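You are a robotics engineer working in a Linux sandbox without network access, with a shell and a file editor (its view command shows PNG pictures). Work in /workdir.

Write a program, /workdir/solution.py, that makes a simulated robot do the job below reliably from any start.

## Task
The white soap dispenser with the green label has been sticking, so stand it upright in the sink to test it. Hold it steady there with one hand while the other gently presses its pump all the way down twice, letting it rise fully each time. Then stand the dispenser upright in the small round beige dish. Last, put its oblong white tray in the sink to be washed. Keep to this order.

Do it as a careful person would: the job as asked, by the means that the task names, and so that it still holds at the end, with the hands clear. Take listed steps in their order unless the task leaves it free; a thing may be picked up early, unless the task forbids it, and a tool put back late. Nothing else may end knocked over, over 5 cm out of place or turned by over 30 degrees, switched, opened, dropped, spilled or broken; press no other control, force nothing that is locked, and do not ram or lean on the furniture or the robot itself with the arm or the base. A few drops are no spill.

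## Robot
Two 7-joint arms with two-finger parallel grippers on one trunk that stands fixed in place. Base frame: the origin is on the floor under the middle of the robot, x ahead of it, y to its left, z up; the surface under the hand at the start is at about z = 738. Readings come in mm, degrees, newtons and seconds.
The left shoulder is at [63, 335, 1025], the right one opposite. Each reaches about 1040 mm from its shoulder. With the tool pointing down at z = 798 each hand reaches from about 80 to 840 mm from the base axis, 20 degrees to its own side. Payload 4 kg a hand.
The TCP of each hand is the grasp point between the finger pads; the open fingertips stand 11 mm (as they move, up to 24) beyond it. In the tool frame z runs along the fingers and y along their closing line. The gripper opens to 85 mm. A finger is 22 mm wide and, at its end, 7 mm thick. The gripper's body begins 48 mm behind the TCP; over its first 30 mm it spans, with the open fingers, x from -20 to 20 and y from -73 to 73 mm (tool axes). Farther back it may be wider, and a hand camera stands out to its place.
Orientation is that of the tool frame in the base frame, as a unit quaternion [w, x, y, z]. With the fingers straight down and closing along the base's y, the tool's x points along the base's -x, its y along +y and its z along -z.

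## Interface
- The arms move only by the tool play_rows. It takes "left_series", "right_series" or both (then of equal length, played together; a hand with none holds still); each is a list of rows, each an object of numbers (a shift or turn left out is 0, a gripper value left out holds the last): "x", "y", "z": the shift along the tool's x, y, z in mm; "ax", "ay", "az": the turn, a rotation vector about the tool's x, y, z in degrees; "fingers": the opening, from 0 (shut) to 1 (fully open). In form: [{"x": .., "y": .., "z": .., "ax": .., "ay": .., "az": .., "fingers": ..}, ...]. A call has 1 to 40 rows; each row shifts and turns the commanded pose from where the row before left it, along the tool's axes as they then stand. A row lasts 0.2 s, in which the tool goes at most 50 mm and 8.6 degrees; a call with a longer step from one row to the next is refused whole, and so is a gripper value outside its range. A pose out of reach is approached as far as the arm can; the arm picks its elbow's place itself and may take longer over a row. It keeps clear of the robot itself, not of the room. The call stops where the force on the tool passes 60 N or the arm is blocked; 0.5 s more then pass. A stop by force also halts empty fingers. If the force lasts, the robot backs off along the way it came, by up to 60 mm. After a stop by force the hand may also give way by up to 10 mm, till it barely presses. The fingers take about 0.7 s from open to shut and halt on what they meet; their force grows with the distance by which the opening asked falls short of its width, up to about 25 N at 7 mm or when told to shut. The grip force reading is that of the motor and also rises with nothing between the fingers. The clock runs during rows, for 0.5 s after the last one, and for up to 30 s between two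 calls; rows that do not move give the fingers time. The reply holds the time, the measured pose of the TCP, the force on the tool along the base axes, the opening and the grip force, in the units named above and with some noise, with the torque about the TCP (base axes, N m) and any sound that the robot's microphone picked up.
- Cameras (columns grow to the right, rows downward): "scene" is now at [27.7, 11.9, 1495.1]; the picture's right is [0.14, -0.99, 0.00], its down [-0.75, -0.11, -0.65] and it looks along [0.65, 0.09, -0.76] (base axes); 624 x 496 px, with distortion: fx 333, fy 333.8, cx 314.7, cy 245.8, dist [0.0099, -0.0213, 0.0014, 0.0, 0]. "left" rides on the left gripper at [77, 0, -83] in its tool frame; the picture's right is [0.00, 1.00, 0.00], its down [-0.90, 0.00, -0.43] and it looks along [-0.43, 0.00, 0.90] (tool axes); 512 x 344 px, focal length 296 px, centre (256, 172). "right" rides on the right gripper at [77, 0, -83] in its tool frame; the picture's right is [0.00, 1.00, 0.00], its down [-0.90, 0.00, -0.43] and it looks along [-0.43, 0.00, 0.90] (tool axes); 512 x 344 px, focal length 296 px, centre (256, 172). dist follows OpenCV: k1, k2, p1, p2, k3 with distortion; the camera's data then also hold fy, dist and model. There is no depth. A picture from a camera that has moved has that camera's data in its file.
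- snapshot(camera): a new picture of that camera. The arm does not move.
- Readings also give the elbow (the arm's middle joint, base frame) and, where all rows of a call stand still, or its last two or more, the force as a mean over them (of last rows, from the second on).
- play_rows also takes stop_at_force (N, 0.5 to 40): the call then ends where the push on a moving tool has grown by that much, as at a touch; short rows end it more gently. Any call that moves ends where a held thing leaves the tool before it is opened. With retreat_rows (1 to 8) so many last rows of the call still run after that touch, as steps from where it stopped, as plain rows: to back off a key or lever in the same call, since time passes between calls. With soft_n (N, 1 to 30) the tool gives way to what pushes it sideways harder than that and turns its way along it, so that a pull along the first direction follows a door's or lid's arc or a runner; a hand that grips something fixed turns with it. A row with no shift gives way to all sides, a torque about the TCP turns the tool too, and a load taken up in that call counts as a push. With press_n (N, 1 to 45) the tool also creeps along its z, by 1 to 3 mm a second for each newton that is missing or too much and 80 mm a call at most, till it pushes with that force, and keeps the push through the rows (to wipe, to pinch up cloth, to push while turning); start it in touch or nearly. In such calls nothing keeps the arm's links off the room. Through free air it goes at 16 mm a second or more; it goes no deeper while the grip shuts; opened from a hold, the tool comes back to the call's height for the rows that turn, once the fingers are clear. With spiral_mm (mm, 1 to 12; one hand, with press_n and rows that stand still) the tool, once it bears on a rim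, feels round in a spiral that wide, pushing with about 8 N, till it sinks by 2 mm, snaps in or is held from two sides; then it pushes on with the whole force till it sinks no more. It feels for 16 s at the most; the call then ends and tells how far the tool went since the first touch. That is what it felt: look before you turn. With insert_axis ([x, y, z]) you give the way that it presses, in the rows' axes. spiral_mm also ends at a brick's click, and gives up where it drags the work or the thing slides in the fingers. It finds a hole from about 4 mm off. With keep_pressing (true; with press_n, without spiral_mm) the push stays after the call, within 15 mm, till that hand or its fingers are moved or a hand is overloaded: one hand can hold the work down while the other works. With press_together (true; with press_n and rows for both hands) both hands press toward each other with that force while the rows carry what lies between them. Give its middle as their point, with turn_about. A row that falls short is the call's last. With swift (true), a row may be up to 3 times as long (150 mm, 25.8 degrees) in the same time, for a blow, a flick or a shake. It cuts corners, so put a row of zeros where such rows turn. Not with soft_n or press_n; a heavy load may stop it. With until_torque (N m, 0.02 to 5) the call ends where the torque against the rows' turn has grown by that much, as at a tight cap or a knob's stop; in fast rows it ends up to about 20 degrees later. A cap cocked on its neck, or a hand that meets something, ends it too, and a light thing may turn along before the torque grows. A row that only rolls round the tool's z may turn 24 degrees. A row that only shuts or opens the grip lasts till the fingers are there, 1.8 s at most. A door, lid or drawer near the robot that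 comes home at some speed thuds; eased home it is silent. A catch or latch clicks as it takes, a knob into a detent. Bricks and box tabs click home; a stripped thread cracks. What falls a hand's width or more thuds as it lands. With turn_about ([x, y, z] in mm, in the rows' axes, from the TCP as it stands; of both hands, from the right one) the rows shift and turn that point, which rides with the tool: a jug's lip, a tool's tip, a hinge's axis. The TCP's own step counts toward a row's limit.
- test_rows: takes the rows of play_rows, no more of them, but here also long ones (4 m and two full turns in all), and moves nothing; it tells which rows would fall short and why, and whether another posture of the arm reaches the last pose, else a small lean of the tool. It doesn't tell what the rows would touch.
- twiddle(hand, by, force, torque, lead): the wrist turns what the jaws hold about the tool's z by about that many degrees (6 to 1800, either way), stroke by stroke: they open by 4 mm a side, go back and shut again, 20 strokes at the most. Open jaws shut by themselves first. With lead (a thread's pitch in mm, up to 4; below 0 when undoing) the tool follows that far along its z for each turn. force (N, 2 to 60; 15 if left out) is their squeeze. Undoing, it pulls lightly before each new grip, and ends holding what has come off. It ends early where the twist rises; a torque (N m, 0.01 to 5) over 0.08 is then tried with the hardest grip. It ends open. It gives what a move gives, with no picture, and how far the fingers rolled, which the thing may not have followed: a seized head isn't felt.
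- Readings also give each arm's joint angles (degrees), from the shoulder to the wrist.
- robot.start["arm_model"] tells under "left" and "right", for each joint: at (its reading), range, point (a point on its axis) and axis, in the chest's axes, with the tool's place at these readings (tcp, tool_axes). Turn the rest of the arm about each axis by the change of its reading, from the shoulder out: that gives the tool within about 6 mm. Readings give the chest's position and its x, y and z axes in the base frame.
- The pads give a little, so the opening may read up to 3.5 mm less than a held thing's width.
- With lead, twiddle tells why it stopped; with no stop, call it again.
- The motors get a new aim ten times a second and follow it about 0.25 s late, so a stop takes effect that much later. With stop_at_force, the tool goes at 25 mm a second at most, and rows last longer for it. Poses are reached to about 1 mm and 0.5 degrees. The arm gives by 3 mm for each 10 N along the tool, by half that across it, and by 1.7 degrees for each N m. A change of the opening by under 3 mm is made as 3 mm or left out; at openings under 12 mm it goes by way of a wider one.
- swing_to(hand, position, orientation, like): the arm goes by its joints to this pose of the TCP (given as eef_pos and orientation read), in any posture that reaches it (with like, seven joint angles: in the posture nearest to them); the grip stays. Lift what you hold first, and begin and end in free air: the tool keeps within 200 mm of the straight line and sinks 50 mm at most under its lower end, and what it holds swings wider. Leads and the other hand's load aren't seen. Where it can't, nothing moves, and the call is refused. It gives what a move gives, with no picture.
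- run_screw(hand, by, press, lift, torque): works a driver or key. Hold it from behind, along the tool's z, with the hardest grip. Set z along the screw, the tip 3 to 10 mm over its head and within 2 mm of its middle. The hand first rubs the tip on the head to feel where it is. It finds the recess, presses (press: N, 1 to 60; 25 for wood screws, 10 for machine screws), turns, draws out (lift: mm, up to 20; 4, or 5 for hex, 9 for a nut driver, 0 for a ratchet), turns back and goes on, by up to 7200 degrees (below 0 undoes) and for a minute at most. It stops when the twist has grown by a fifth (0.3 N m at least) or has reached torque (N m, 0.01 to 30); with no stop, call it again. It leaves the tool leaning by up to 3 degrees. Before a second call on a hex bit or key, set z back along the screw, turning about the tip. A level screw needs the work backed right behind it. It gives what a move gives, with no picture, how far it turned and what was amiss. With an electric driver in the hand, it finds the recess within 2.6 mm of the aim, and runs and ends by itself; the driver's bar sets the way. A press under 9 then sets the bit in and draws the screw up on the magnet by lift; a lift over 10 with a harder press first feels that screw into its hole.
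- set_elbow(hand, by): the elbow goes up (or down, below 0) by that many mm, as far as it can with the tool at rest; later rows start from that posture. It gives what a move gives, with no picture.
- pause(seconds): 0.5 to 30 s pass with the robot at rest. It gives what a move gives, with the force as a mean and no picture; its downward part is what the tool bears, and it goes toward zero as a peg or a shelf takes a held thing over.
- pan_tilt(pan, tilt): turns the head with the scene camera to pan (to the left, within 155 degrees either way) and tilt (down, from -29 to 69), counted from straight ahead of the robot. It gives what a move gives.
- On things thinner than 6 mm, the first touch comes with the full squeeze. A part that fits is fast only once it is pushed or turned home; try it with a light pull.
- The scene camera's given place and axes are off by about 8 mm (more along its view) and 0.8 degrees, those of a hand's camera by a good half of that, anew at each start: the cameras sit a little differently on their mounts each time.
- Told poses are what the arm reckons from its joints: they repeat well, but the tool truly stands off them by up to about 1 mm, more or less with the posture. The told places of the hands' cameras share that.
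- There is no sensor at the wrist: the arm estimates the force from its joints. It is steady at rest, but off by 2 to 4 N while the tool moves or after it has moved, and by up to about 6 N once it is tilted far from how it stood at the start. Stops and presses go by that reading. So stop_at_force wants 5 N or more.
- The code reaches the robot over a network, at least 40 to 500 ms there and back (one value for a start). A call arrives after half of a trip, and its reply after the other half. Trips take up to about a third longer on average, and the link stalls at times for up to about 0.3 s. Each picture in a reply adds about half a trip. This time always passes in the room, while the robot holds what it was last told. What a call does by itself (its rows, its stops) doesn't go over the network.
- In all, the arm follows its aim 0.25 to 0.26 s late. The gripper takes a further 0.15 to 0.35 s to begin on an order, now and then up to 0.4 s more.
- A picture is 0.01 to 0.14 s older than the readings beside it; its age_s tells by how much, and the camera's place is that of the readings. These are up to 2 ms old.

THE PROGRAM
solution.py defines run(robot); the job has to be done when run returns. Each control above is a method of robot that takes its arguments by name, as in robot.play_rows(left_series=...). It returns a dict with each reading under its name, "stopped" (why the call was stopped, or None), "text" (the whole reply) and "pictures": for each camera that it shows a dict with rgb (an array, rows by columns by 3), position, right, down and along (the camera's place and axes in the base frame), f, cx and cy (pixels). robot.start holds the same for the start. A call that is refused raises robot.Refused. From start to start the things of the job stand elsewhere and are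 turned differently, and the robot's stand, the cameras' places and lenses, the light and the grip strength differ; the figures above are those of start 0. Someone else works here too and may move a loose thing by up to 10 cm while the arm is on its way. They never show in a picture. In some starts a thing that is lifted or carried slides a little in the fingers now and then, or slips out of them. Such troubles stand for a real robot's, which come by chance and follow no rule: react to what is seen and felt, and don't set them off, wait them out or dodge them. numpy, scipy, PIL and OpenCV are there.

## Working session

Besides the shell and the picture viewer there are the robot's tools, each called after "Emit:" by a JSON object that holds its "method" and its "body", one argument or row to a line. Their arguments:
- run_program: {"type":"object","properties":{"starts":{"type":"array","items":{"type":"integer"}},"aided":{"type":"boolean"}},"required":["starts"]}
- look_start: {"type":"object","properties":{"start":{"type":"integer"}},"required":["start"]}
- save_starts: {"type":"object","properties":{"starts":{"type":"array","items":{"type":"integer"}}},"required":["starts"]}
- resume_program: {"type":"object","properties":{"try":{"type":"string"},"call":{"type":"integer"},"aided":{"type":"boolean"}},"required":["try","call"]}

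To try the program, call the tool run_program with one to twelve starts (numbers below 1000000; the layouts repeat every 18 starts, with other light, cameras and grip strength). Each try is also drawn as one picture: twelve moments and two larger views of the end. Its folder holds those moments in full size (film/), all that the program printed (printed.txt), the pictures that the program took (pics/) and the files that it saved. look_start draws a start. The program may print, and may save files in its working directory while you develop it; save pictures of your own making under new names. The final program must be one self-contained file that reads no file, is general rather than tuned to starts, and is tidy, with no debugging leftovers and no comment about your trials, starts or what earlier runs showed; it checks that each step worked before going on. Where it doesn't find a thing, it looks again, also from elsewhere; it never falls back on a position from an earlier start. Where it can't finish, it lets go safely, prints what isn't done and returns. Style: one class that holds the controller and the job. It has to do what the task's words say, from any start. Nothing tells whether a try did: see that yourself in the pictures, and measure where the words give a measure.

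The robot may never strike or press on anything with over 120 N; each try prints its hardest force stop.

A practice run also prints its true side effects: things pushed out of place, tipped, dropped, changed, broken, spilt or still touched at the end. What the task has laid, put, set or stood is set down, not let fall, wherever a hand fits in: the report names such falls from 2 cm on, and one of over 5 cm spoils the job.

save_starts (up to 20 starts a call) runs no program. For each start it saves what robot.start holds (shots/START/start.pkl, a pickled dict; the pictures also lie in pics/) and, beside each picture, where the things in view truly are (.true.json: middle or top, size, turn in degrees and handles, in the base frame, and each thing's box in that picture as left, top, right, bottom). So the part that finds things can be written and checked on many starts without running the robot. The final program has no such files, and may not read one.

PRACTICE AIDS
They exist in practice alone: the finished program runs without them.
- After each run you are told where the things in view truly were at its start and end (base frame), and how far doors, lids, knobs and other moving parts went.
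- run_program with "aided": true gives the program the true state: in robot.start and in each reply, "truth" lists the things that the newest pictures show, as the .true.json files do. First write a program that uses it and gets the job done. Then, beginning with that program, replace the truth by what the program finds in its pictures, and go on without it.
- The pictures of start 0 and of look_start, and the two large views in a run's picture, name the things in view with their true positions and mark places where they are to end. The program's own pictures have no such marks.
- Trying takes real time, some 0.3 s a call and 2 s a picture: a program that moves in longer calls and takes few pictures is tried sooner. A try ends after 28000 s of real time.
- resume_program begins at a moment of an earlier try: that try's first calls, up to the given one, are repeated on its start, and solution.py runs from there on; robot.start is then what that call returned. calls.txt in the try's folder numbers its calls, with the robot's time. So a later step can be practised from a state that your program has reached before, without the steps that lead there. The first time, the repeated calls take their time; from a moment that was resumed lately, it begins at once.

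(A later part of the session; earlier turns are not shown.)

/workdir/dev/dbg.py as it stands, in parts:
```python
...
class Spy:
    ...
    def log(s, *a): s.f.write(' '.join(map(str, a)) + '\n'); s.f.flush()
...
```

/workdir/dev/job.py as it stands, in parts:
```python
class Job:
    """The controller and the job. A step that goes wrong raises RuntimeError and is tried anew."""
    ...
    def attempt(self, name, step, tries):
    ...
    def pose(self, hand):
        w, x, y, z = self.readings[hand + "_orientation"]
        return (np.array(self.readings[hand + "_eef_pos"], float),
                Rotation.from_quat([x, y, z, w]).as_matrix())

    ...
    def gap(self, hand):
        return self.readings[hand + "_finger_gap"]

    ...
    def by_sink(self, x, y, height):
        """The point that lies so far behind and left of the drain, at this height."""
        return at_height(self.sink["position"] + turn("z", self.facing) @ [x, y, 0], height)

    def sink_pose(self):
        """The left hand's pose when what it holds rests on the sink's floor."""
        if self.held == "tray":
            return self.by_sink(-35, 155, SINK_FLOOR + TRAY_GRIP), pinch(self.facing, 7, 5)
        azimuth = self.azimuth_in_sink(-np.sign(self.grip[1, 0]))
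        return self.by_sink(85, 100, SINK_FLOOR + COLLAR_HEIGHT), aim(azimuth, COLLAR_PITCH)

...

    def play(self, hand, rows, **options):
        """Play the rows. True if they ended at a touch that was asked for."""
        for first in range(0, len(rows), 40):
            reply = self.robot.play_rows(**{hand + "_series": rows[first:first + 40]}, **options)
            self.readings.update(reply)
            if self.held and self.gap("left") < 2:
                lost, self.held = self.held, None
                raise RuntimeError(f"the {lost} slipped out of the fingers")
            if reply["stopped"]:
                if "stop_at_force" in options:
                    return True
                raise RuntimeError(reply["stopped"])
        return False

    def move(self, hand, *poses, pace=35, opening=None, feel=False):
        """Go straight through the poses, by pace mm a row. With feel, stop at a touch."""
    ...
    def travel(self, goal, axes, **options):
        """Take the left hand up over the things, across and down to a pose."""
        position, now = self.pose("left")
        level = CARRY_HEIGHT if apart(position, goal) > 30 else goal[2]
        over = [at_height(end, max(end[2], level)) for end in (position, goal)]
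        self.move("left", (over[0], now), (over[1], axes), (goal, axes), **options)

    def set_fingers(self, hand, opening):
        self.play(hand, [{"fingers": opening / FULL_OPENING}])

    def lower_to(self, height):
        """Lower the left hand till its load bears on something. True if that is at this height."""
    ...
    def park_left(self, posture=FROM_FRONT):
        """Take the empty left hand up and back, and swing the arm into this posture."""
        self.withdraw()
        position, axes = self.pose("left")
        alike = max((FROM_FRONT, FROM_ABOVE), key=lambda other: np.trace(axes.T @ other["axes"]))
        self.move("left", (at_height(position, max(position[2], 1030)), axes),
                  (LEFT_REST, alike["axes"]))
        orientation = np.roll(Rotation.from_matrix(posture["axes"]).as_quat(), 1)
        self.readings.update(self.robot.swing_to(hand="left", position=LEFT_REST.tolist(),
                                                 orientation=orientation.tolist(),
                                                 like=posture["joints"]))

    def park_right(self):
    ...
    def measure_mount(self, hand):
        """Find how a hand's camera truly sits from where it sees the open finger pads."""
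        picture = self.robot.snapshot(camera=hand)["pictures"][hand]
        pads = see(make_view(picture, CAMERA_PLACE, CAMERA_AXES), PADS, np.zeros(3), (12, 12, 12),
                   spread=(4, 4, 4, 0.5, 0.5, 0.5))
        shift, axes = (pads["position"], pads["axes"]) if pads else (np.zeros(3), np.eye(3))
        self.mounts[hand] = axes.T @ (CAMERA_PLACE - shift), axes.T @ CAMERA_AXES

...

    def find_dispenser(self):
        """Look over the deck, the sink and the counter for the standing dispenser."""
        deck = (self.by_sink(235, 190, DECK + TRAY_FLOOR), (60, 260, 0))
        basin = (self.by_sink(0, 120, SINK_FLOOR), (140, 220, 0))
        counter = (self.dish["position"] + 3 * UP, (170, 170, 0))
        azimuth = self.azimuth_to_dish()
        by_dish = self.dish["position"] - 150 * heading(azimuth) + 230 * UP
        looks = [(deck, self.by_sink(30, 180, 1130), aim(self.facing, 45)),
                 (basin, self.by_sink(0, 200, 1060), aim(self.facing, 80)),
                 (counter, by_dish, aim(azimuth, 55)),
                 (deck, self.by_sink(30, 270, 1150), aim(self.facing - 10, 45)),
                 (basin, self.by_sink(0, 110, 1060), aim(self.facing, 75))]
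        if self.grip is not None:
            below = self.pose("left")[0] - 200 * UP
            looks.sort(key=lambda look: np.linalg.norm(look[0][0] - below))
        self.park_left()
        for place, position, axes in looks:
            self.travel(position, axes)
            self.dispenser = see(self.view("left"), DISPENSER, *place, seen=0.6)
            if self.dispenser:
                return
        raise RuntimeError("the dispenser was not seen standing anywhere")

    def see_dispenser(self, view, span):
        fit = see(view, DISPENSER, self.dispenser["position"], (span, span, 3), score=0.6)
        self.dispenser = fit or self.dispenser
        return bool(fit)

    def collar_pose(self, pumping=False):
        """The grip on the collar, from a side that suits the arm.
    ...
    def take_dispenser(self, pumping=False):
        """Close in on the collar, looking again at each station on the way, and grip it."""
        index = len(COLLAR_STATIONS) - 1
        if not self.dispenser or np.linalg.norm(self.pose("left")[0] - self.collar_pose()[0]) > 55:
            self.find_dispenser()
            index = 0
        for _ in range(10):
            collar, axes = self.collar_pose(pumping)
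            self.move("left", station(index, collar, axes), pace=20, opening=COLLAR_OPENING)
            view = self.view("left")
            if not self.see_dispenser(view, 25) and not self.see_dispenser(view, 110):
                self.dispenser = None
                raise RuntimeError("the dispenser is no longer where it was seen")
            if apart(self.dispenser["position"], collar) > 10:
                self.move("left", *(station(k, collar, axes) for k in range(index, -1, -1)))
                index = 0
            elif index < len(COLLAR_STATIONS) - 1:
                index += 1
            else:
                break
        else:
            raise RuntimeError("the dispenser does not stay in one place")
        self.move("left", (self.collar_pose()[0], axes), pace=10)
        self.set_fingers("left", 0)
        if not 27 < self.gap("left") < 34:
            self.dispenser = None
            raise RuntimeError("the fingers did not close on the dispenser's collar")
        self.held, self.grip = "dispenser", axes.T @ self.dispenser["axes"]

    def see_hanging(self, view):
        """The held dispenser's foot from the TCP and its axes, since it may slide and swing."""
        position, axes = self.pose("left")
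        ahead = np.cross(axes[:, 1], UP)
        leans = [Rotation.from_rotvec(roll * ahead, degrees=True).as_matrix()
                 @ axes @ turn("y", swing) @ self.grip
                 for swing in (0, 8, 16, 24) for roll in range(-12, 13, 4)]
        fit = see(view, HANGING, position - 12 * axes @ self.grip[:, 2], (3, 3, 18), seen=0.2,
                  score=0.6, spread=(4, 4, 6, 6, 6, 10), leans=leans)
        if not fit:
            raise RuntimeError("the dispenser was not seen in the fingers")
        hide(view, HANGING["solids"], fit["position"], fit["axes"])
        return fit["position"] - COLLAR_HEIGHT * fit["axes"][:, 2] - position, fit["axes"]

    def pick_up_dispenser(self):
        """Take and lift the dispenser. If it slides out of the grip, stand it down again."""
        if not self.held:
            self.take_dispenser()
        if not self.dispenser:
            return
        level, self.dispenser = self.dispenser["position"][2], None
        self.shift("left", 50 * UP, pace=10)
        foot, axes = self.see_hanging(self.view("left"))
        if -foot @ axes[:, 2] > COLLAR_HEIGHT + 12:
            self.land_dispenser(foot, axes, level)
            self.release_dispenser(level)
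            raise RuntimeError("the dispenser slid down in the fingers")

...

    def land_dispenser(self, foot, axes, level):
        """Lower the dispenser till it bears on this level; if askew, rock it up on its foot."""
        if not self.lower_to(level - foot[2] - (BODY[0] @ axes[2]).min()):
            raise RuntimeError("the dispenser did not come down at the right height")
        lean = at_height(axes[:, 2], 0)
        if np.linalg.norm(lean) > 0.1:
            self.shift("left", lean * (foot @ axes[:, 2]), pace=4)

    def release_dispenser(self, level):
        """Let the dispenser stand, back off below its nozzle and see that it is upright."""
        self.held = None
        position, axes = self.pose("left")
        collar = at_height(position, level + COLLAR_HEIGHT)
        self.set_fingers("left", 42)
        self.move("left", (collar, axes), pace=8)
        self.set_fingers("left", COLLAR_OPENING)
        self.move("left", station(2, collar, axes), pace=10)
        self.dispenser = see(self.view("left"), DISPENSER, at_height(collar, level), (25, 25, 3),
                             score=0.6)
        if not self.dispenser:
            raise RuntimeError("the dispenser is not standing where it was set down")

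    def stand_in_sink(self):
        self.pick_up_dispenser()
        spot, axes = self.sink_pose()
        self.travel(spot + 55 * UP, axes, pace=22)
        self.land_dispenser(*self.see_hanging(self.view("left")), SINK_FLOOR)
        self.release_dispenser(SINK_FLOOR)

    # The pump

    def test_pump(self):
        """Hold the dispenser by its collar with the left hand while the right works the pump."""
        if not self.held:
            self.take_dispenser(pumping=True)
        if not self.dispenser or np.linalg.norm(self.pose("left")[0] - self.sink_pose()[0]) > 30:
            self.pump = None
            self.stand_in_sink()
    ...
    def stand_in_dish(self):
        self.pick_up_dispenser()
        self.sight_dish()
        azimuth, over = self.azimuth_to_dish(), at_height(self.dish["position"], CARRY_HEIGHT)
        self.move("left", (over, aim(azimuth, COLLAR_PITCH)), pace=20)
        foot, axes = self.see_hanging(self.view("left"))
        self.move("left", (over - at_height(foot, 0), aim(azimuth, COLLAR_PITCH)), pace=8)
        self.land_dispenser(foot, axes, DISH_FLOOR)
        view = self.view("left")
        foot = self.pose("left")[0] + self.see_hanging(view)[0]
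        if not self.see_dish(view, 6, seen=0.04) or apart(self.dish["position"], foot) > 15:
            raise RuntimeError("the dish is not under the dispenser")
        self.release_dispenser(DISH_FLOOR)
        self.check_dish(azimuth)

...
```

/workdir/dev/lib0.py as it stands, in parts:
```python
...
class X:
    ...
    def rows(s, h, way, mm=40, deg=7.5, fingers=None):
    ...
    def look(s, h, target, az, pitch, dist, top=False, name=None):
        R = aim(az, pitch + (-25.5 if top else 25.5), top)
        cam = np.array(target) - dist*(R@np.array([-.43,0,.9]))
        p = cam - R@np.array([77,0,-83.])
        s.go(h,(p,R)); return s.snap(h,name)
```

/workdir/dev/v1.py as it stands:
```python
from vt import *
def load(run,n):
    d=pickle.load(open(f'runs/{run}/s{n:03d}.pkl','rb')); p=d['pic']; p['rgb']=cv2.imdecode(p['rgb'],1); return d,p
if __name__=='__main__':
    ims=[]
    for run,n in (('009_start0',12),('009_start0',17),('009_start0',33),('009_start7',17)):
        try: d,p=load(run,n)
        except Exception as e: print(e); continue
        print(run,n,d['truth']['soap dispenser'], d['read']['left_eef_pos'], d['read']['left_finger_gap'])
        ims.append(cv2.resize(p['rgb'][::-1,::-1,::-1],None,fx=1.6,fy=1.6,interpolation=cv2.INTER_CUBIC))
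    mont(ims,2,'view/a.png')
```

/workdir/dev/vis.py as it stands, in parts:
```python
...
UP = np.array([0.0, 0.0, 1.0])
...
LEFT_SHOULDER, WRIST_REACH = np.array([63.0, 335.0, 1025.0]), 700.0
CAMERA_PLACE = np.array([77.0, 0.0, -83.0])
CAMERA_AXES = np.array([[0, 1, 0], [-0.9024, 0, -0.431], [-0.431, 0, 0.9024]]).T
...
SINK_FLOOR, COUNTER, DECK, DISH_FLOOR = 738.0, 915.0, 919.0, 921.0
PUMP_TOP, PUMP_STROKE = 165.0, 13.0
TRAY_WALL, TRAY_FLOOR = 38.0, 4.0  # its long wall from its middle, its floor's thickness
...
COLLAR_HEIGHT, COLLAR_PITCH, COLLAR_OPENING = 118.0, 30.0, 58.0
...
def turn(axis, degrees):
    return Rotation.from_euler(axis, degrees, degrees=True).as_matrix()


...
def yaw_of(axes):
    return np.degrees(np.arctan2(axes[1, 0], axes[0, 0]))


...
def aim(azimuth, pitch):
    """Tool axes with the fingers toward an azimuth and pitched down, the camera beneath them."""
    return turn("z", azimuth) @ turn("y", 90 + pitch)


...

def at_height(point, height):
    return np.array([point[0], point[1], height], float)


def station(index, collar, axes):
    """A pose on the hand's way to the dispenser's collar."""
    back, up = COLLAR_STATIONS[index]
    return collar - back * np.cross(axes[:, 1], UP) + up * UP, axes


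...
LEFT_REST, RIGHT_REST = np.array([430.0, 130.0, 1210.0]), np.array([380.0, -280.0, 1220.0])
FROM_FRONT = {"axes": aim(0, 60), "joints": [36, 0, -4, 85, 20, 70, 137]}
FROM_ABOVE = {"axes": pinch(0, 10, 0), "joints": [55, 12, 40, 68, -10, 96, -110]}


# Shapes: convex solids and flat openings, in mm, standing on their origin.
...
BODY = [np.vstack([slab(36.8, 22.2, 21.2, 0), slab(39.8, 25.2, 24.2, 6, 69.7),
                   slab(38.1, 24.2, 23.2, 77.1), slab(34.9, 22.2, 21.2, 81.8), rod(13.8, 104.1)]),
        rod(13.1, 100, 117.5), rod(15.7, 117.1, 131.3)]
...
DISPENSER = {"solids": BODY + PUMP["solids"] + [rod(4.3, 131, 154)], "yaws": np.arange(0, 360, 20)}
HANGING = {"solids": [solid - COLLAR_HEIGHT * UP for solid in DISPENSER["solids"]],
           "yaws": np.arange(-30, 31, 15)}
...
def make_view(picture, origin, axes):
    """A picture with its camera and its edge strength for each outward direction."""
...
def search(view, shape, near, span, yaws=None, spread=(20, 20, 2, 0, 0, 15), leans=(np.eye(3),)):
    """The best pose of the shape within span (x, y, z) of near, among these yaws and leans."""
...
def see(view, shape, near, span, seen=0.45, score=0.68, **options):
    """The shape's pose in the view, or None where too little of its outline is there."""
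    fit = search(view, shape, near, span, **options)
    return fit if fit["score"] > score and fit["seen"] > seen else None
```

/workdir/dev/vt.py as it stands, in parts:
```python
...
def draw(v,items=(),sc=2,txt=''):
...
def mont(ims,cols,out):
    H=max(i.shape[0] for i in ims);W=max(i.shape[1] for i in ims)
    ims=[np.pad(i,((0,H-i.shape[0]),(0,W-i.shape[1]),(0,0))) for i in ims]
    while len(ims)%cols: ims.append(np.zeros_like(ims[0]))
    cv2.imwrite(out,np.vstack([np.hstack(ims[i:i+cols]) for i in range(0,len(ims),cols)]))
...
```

View /workdir/view/a.png

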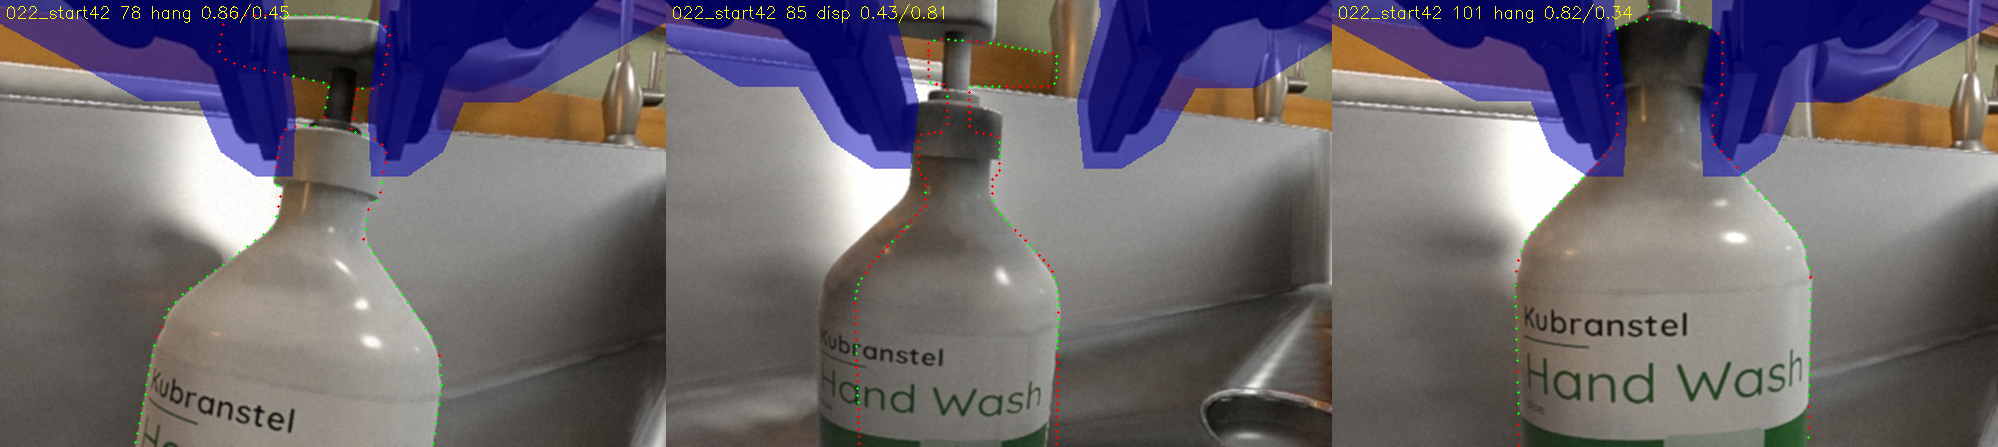

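```bash
cd /workdir; cat > dev/v10.py <<'E'
from v1 import *
run='022_start42'
fits=pickle.load(open(f'runs/{run}/fits.pkl','rb')); ims=[]
LEANS=[turn('z',h)@turn('y',90) for h in range(0,360,4)]
for n,k,f,o,ax,hid in [f for f in fits if 104<f[0]<=116]:
    d,p=load(run,n); v=make_view(p,o,ax); H=v['hidden'].shape; v['hidden']=np.unpackbits(hid)[:H[0]*H[1]].reshape(H)
    z=f['position'][2]; near,span=((np.array([520,450,940.]),(220,220,0)) if f['position'][1]>300 else (np.array([546,-40,763.]),(140,220,0)) if z<800 else (np.array([780,30,948.]),(60,260,0)))
    t0=time.time(); g=search(v,HANGING,near,span,yaws=(90,-90),leans=LEANS,spread=(20,20,3,0,0,10))
    print(n,'standing %.2f'%f['score'],'lying',g['position'],g['axes'][:,2]*100,'%.2f/%.2f'%(g['score'],g['seen']),'%.1fs'%(time.time()-t0))
    ims.append(draw(v,[(HANGING,g)],1.2))
print(d['truth']['soap dispenser'])
mont(ims,3,'view/a.png')
E
python3 dev/v10.py
```

```text
108 standing 0.45 lying [564.4 642.9 939.4] [92.8 37.3  0. ] 0.45/1.00 26.3s
110 standing 0.49 lying [765.   -1.3 941.8] [  -2.9 -100.     0. ] 0.54/1.00 7.3s
112 standing 0.51 lying [770.5  10.7 945.1] [  8.5 -99.6   0. ] 0.59/1.00 4.4s
114 standing 0.50 lying [ 558.8 -168.6  762.9] [-41.9  90.8   0. ] 0.47/0.83 10.0s
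116 standing 0.45 lying [ 586.8 -142.5  762.7] [-98.2  19.1   0. ] 0.43/1.00 10.6s
{'name': 'soap dispenser', 'centre': [588.0, 409.0, 939.0], 'size': [78.0, 50.0, 137.0], 'yaw': -68.0, 'tilt': 90, 'foot_top_z': [912.0, 967.0]}
```

View /workdir/view/a.png

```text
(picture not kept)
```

```bash
cd /workdir; cp dev/job.py dev/job_022.py; cp dev/vis.py dev/vis_022.py; python3 - <<'E'
s=open('dev/job.py').read()
def rep(a,b):
    global s
    assert s.count(a)==1,a
    s=s.replace(a,b)
rep('''        orientation = np.roll(Rotation.from_matrix(posture["axes"]).as_quat(), 1)
        self.readings.update(self.robot.swing_to(hand="left", position=LEFT_REST.tolist(),
                                                 orientation=orientation.tolist(),
                                                 like=posture["joints"]))
''','''        self.swing(**posture)
''')
rep('''    def set_fingers(self, hand, opening):''','''    def swing(self, axes, joints):
        """Turn the left hand at its rest to these axes, with the arm's joints nearest to these."""
        orientation = np.roll(Rotation.from_matrix(axes).as_quat(), 1).tolist()
        self.take_reply(self.robot.swing_to(hand="left", position=LEFT_REST.tolist(),
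                                            orientation=orientation, like=joints))

    def set_fingers(self, hand, opening):''')
rep('''    def play(self, hand, rows, **options):
        """Play the rows. True if they ended at a touch that was asked for."""
        for first in range(0, len(rows), 40):
            reply = self.robot.play_rows(**{hand + "_series": rows[first:first + 40]}, **options)
            self.readings.update(reply)
            if self.held and self.gap("left") < 2:
                lost, self.held = self.held, None
                raise RuntimeError(f"the {lost} slipped out of the fingers")
            if reply["stopped"]:
                if "stop_at_force" in options:
                    return True
                raise RuntimeError(reply["stopped"])
        return False
''','''    def take_reply(self, reply, may_stop=False):
        """Keep a move's readings and check its outcome. True if it stopped, as it may."""
        self.readings.update(reply)
        if self.held and self.gap("left") < 2:
            lost, self.held = self.held, None
            raise RuntimeError(f"the {lost} slipped out of the fingers")
        if reply["stopped"] and not may_stop:
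            raise RuntimeError(reply["stopped"])
        return bool(reply["stopped"])

    def play(self, hand, rows, **options):
        """Play the rows. True if they ended at a touch that was asked for."""
        for first in range(0, len(rows), 40):
            reply = self.robot.play_rows(**{hand + "_series": rows[first:first + 40]}, **options)
            if self.take_reply(reply, may_stop="stop_at_force" in options):
                return True
        return False
''')
a=s.index("    def find_dispenser(self):"); b=s.index("    def see_dispenser(self, view, span):")
s=s[:a]+'''    def find_dispenser(self):
        """Look over the deck, the sink and the counter; stand the dispenser up if it has fallen."""
        deck = (self.by_sink(235, 190, DECK + TRAY_FLOOR), (60, 260, 0))
        basin = (self.by_sink(0, 120, SINK_FLOOR), (150, 240, 0))
        counter = (self.by_sink(-50, 640, COUNTER + 2), (240, 240, 0))
        looks = [(deck, self.by_sink(30, 180, 1130), aim(self.facing, 45)),
                 (basin, self.by_sink(-40, 160, 1100), aim(self.facing, 85)),
                 (counter, self.by_sink(-110, 370, 1220), aim(self.facing + 70, 75)),
                 (deck, self.by_sink(30, 270, 1150), aim(self.facing - 10, 45)),
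                 (basin, self.by_sink(0, 230, 1060), aim(self.facing - 10, 75)),
                 (counter, self.by_sink(-140, 460, 1200), aim(self.facing + 50, 70))]
        if self.grip is not None:
            below = self.pose("left")[0] - 200 * UP
            looks.sort(key=lambda look: np.linalg.norm(look[0][0] - below))
        self.park_left()
        for (near, span), position, axes in looks:
            self.travel(position, axes)
            view = self.view("left")
            self.dispenser = see(view, DISPENSER, near, span, seen=0.6)
            fallen = None if self.dispenser else see_fallen(view, near + HALF_DEPTH * UP, span)
            if fallen:
                self.take_fallen(fallen)
                self.stand_in_sink()
            if self.dispenser:
                return
        raise RuntimeError("the dispenser was not seen anywhere")

'''+s[b:]
rep('''        self.move("left", (self.collar_pose()[0], axes), pace=10)
        self.set_fingers("left", 0)
        if not 27 < self.gap("left") < 34:
            self.dispenser = None
            raise RuntimeError("the fingers did not close on the dispenser's collar")
        self.held, self.grip = "dispenser", axes.T @ self.dispenser["axes"]
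''','''        self.move("left", (self.collar_pose()[0], axes), pace=10)
        self.grip_collar(axes.T @ self.dispenser["axes"])

    def grip_collar(self, grip):
        self.set_fingers("left", 0)
        if not 27 < self.gap("left") < 34:
            self.dispenser = None
            self.set_fingers("left", COLLAR_OPENING)
            raise RuntimeError("the fingers did not close on the dispenser's collar")
        self.held, self.grip = "dispenser", grip

    def take_fallen(self, fallen):
        """Grip the lying dispenser's collar from above, and turn it upright in the air."""
        azimuth = yaw_of(fallen["axes"][:, 2:])
        arm_turn = bearing(fallen["position"]) - bearing(LEFT_REST)
        at_rest = aim(azimuth - arm_turn, 90)
        self.park_left()
        self.swing(at_rest, HAND_DOWN)
        for height in (110, 50):
            self.move("left", (fallen["position"] + height * UP, aim(azimuth, 90)),
                      opening=COLLAR_OPENING)
            fallen = see_fallen(self.view("left"), fallen["position"], (15, 15, 0),
                                azimuth + np.arange(-8, 9, 4))
            if not fallen:
                raise RuntimeError("the fallen dispenser is no longer where it was seen")
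            azimuth = yaw_of(fallen["axes"][:, 2:])
        collar, axes = fallen["position"] + 2 * UP, aim(azimuth, 90)
        self.move("left", (collar + 40 * UP, axes), (collar, axes), pace=4, feel=True)
        self.grip_collar(aim(azimuth, 90 + COLLAR_PITCH).T @ fallen["axes"])
        self.move("left", (collar + 150 * UP, axes), (LEFT_REST, at_rest), pace=20)
        self.swing(**FROM_FRONT)
''')
rep("for swing in (0, 8, 16, 24) for roll","for swing in range(-32, 33, 8) for roll")
a=s.index("    def land_dispenser(self"); b=s.index("    # The pump")
s=s[:a]+'''    def land_dispenser(self, foot, axes, level):
        """Lower the dispenser till it bears on this level, and give the place of its foot.

        If it has swung between the fingers, it is rocked up on its foot.
        """
        if not self.lower_to(level - foot[2] - (BODY[0] @ axes[2]).min()):
            raise RuntimeError("the dispenser did not come down at the right height")
        position, hand = self.pose("left")
        lean, length = at_height(axes[:, 2], 0), -foot @ axes[:, 2]
        if np.linalg.norm(lean) < 0.1:
            return at_height(position, level)
        swung = lean - (lean @ hand[:, 1]) * hand[:, 1]
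        self.move("left", (at_height(position - length * swung, level + length), hand), pace=4)
        return at_height(position - length * lean, level)

    def release_dispenser(self, foot):
        """Let the dispenser stand, back off below its nozzle and see that it is upright."""
        self.held = None
        collar, axes = foot + COLLAR_HEIGHT * UP, self.pose("left")[1]
        self.set_fingers("left", 42)
        self.move("left", (collar, axes), pace=8)
        self.set_fingers("left", COLLAR_OPENING)
        self.move("left", station(2, collar, axes), pace=10)
        self.dispenser = see(self.view("left"), DISPENSER, foot, (25, 25, 3), score=0.6)
        if not self.dispenser:
            raise RuntimeError("the dispenser is not standing where it was set down")

    def stand_in_sink(self):
        self.pick_up_dispenser()
        spot, axes = self.sink_pose()
        self.travel(spot + 55 * UP, axes, pace=22)
        foot, axes = self.see_hanging(self.view("left"))
        self.release_dispenser(self.land_dispenser(foot, axes, SINK_FLOOR))

'''+s[b:]
rep('''            self.land_dispenser(foot, axes, level)
            self.release_dispenser(level)
''','''            self.release_dispenser(self.land_dispenser(foot, axes, level))
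''')
rep('''        self.land_dispenser(foot, axes, DISH_FLOOR)
        view = self.view("left")
        foot = self.pose("left")[0] + self.see_hanging(view)[0]
''','''        foot = self.land_dispenser(foot, axes, DISH_FLOOR)
        view = self.view("left")
        self.see_hanging(view)
''')
rep("self.release_dispenser(DISH_FLOOR)","self.release_dispenser(foot)")
open('dev/job.py','w').write(s)

s=open('dev/vis.py').read()
rep("PUMP_TOP, PUMP_STROKE = 165.0, 13.0","PUMP_TOP, PUMP_STROKE, HALF_DEPTH = 165.0, 13.0, 25.0")
rep('''def at_height(point, height):''','''def bearing(point):
    """The azimuth of a point from the left shoulder."""
    return yaw_of((point - LEFT_SHOULDER)[:, None])


def at_height(point, height):''')
rep('''-10, 96, -110]}
''','''-10, 96, -110]}
HAND_DOWN = [30, 5, 0, 65, 0, 110, 0]
''')
s=s.rstrip('\n')+'''


def see_fallen(view, near, span, azimuths=range(0, 360, 5)):
    """The pose of the dispenser's collar, if it lies on either flat side near there."""
    return see(view, HANGING, near, span, yaws=(90, -90), spread=(20, 20, 3, 0, 0, 10),
               leans=[turn("z", azimuth) @ turn("y", 90) for azimuth in azimuths])
'''
open('dev/vis.py','w').write(s)
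E
cat dev/vis.py dev/job.py dev/dbg.py > solution.py; python3 -c "import solution"
cat > dev/res_fallen.py <<'E'


def run(robot):
    global _spy
    _spy = Spy(robot)
    import builtins
    def say(*a): _spy.log('#####', *a); builtins.print(_spy.n, *a)
    globals()['print'] = say
    j = Job(_spy)
    j.readings.update(_spy.pause(seconds=0.5))
    j.set_fingers('left', 85)
    j.mounts = {h: (CAMERA_PLACE, CAMERA_AXES) for h in ('left', 'right')}
    j.measure_mount('left')
    j.sink = {'position': np.array([546, -158.5, 744.]), 'axes': np.eye(3)}
    j.dish = {'position': np.array([502, 617, 915.]), 'axes': np.eye(3)}
    j.grip = np.eye(3)
    try: print(j.attempt('dish', j.stand_in_dish, 3))
    finally: _pk.dump(_spy.pics, open('fits.pkl', 'wb'))
E
cat dev/res_fallen.py >> solution.py; sed -n 104,106p runs/022_start42/calls.txt
```

```text
104 192.4 s play_rows
105 195.2 s play_rows
106 197.8 s swing_to
```

Emit:
{"method": "resume_program", "body": {
  "try": "022_start42",
  "call": 104,
  "aided": true
}}

```text
start 42: the program ran to its end; ended at 283 s after 23 calls; force stops 0; side effects: sink soap tipped; picture: runs/023_start42/film.png
truly, at the start (base frame, mm): soap dispenser middle [800.0, 75.0, 991.0], turned -90.0 degrees; kitchen sink top [562.0, -160.0, 738.0], turned 0.0 degrees; soap dispenser pump middle [800.0, 85.0, 1081.0], slid to -0.0 (shut 0.0, open 13.0); spoon dish middle [502.0, 617.0, 929.0], turned -103.0 degrees; soap tray middle [800.0, 30.0, 928.0], turned 0.0 degrees; faucet spout middle [733.0, -289.0, 1228.0], turned to 60.0 degrees (shut 0.0, open 60.0)
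truly, at the end (base frame, mm): soap dispenser middle [588.0, 409.0, 939.0], turned -68.0 degrees; kitchen sink top [562.0, -160.0, 738.0], turned 0.0 degrees; soap dispenser pump middle [668.0, 451.0, 938.0], slid to -0.0 (shut 0.0, open 13.0); spoon dish middle [502.0, 617.0, 929.0], turned -103.0 degrees; soap tray middle [800.0, 30.0, 928.0], turned 0.0 degrees; dish brush middle [745.0, 376.0, 1039.0], turned -135.0 degrees; stoneware crock middle [775.0, 390.0, 986.0], turned 0.0 degrees; bottle brush middle [801.0, 364.0, 1037.0], turned 41.0 degrees; round cheese board middle [700.0, 657.0, 1027.0], turned -58.0 degrees; board stand middle [720.0, 670.0, 997.0], turned -58.0 degrees; sink stopper middle [800.0, 205.0, 933.0], turned 0.0 degrees; round bread board middle [748.0, 688.0, 1100.0], turned -58.0 degrees; faucet spout middle [733.0, -289.0, 1228.0], turned to 60.0 degrees (shut 0.0, open 60.0); stoneware mug middle [643.0, 519.0, 1441.0], turned -8.0 degrees; stoneware mug middle [773.0, 519.0, 1441.0], turned -8.0 degrees; sink window left crank middle [955.0, 255.0, 1269.0], turned to 0.0 degrees (shut 0.0, open 720.0)
truly, parts that move: soap dispenser pump slides from 0 (shut) to 13 (open) mm: -0 at the start, -0 to 13 on the way, -0 at the end; faucet spout turns from 0 (shut) to 60 (open) degrees: 60 at the start, 60 to 60 on the way, 60 at the end; faucet lever turns from 0 (shut) to 45 (open) degrees: 0 at the start, 0 to 0 on the way, 0 at the end; sink window left crank turns from 0 (shut) to 720 (open) degrees: 0 at the start, 0 to 0 on the way, 0 at the end; left tip-out tray turns from 0 (shut) to 40 (open) degrees: -0 at the start, -0 to -0 on the way, -0 at the end; right tip-out tray turns from 0 (shut) to 40 (open) degrees: -0 at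 the start, -0 to -0 on the way, -0 at the end
11 Trying to dish: stopped in row 12 (left hand): the arm was blocked; the commanded pose is now the measured one.
21 Trying to dish: stopped in row 12 (left hand): the arm was blocked (forearm on something outside); the commanded pose is now the measured one.
23 Trying to dish: stopped in row 2 (left hand): the arm was blocked; the commanded pose is now the measured one.
23 False
```

```bash
cd /workdir; ls runs/023_start42; cat runs/023_start42/printed.txt | head -50; cat runs/023_start42/calls.txt | tail -40; wc -l dev/job.py dev/vis.py
```

```text
calls.txt
film
film.png
fits.pkl
log.txt
pics
printed.txt
s003.pkl
s007.pkl
s017.pkl
solution.py
11 Trying to dish: stopped in row 12 (left hand): the arm was blocked; the commanded pose is now the measured one.
21 Trying to dish: stopped in row 12 (left hand): the arm was blocked (forearm on something outside); the commanded pose is now the measured one.
23 Trying to dish: stopped in row 2 (left hand): the arm was blocked; the commanded pose is now the measured one.
23 False
88 158.1 s play_rows
89 160.1 s swing_to
90 162.8 s play_rows
91 163.1 s snapshot
92 168.6 s play_rows
93 169.0 s snapshot
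94 171.3 s play_rows
95 171.6 s snapshot
96 173.4 s play_rows
97 173.8 s snapshot
98 176.4 s play_rows
99 178.1 s play_rows
100 180.2 s play_rows
101 180.6 s snapshot
102 188.4 s play_rows
103 190.3 s play_rows
104 192.4 s play_rows
105 193.8 s pause
106 195.4 s play_rows
107 195.9 s snapshot
108 199.2 s play_rows
109 201.8 s swing_to
110 205.1 s play_rows
111 205.5 s snapshot
112 225.4 s play_rows
113 226.8 s swing_to
114 231.4 s swing_to
115 234.9 s play_rows
116 236.6 s play_rows
117 238.7 s play_rows
118 242.0 s play_rows
119 247.2 s swing_to
120 250.5 s play_rows
121 250.9 s snapshot
122 271.0 s play_rows
123 272.1 s swing_to
124 276.6 s swing_to
125 280.1 s play_rows
126 281.8 s play_rows
127 283.1 s play_rows
  579 dev/job.py
  298 dev/vis.py
  877 total
```

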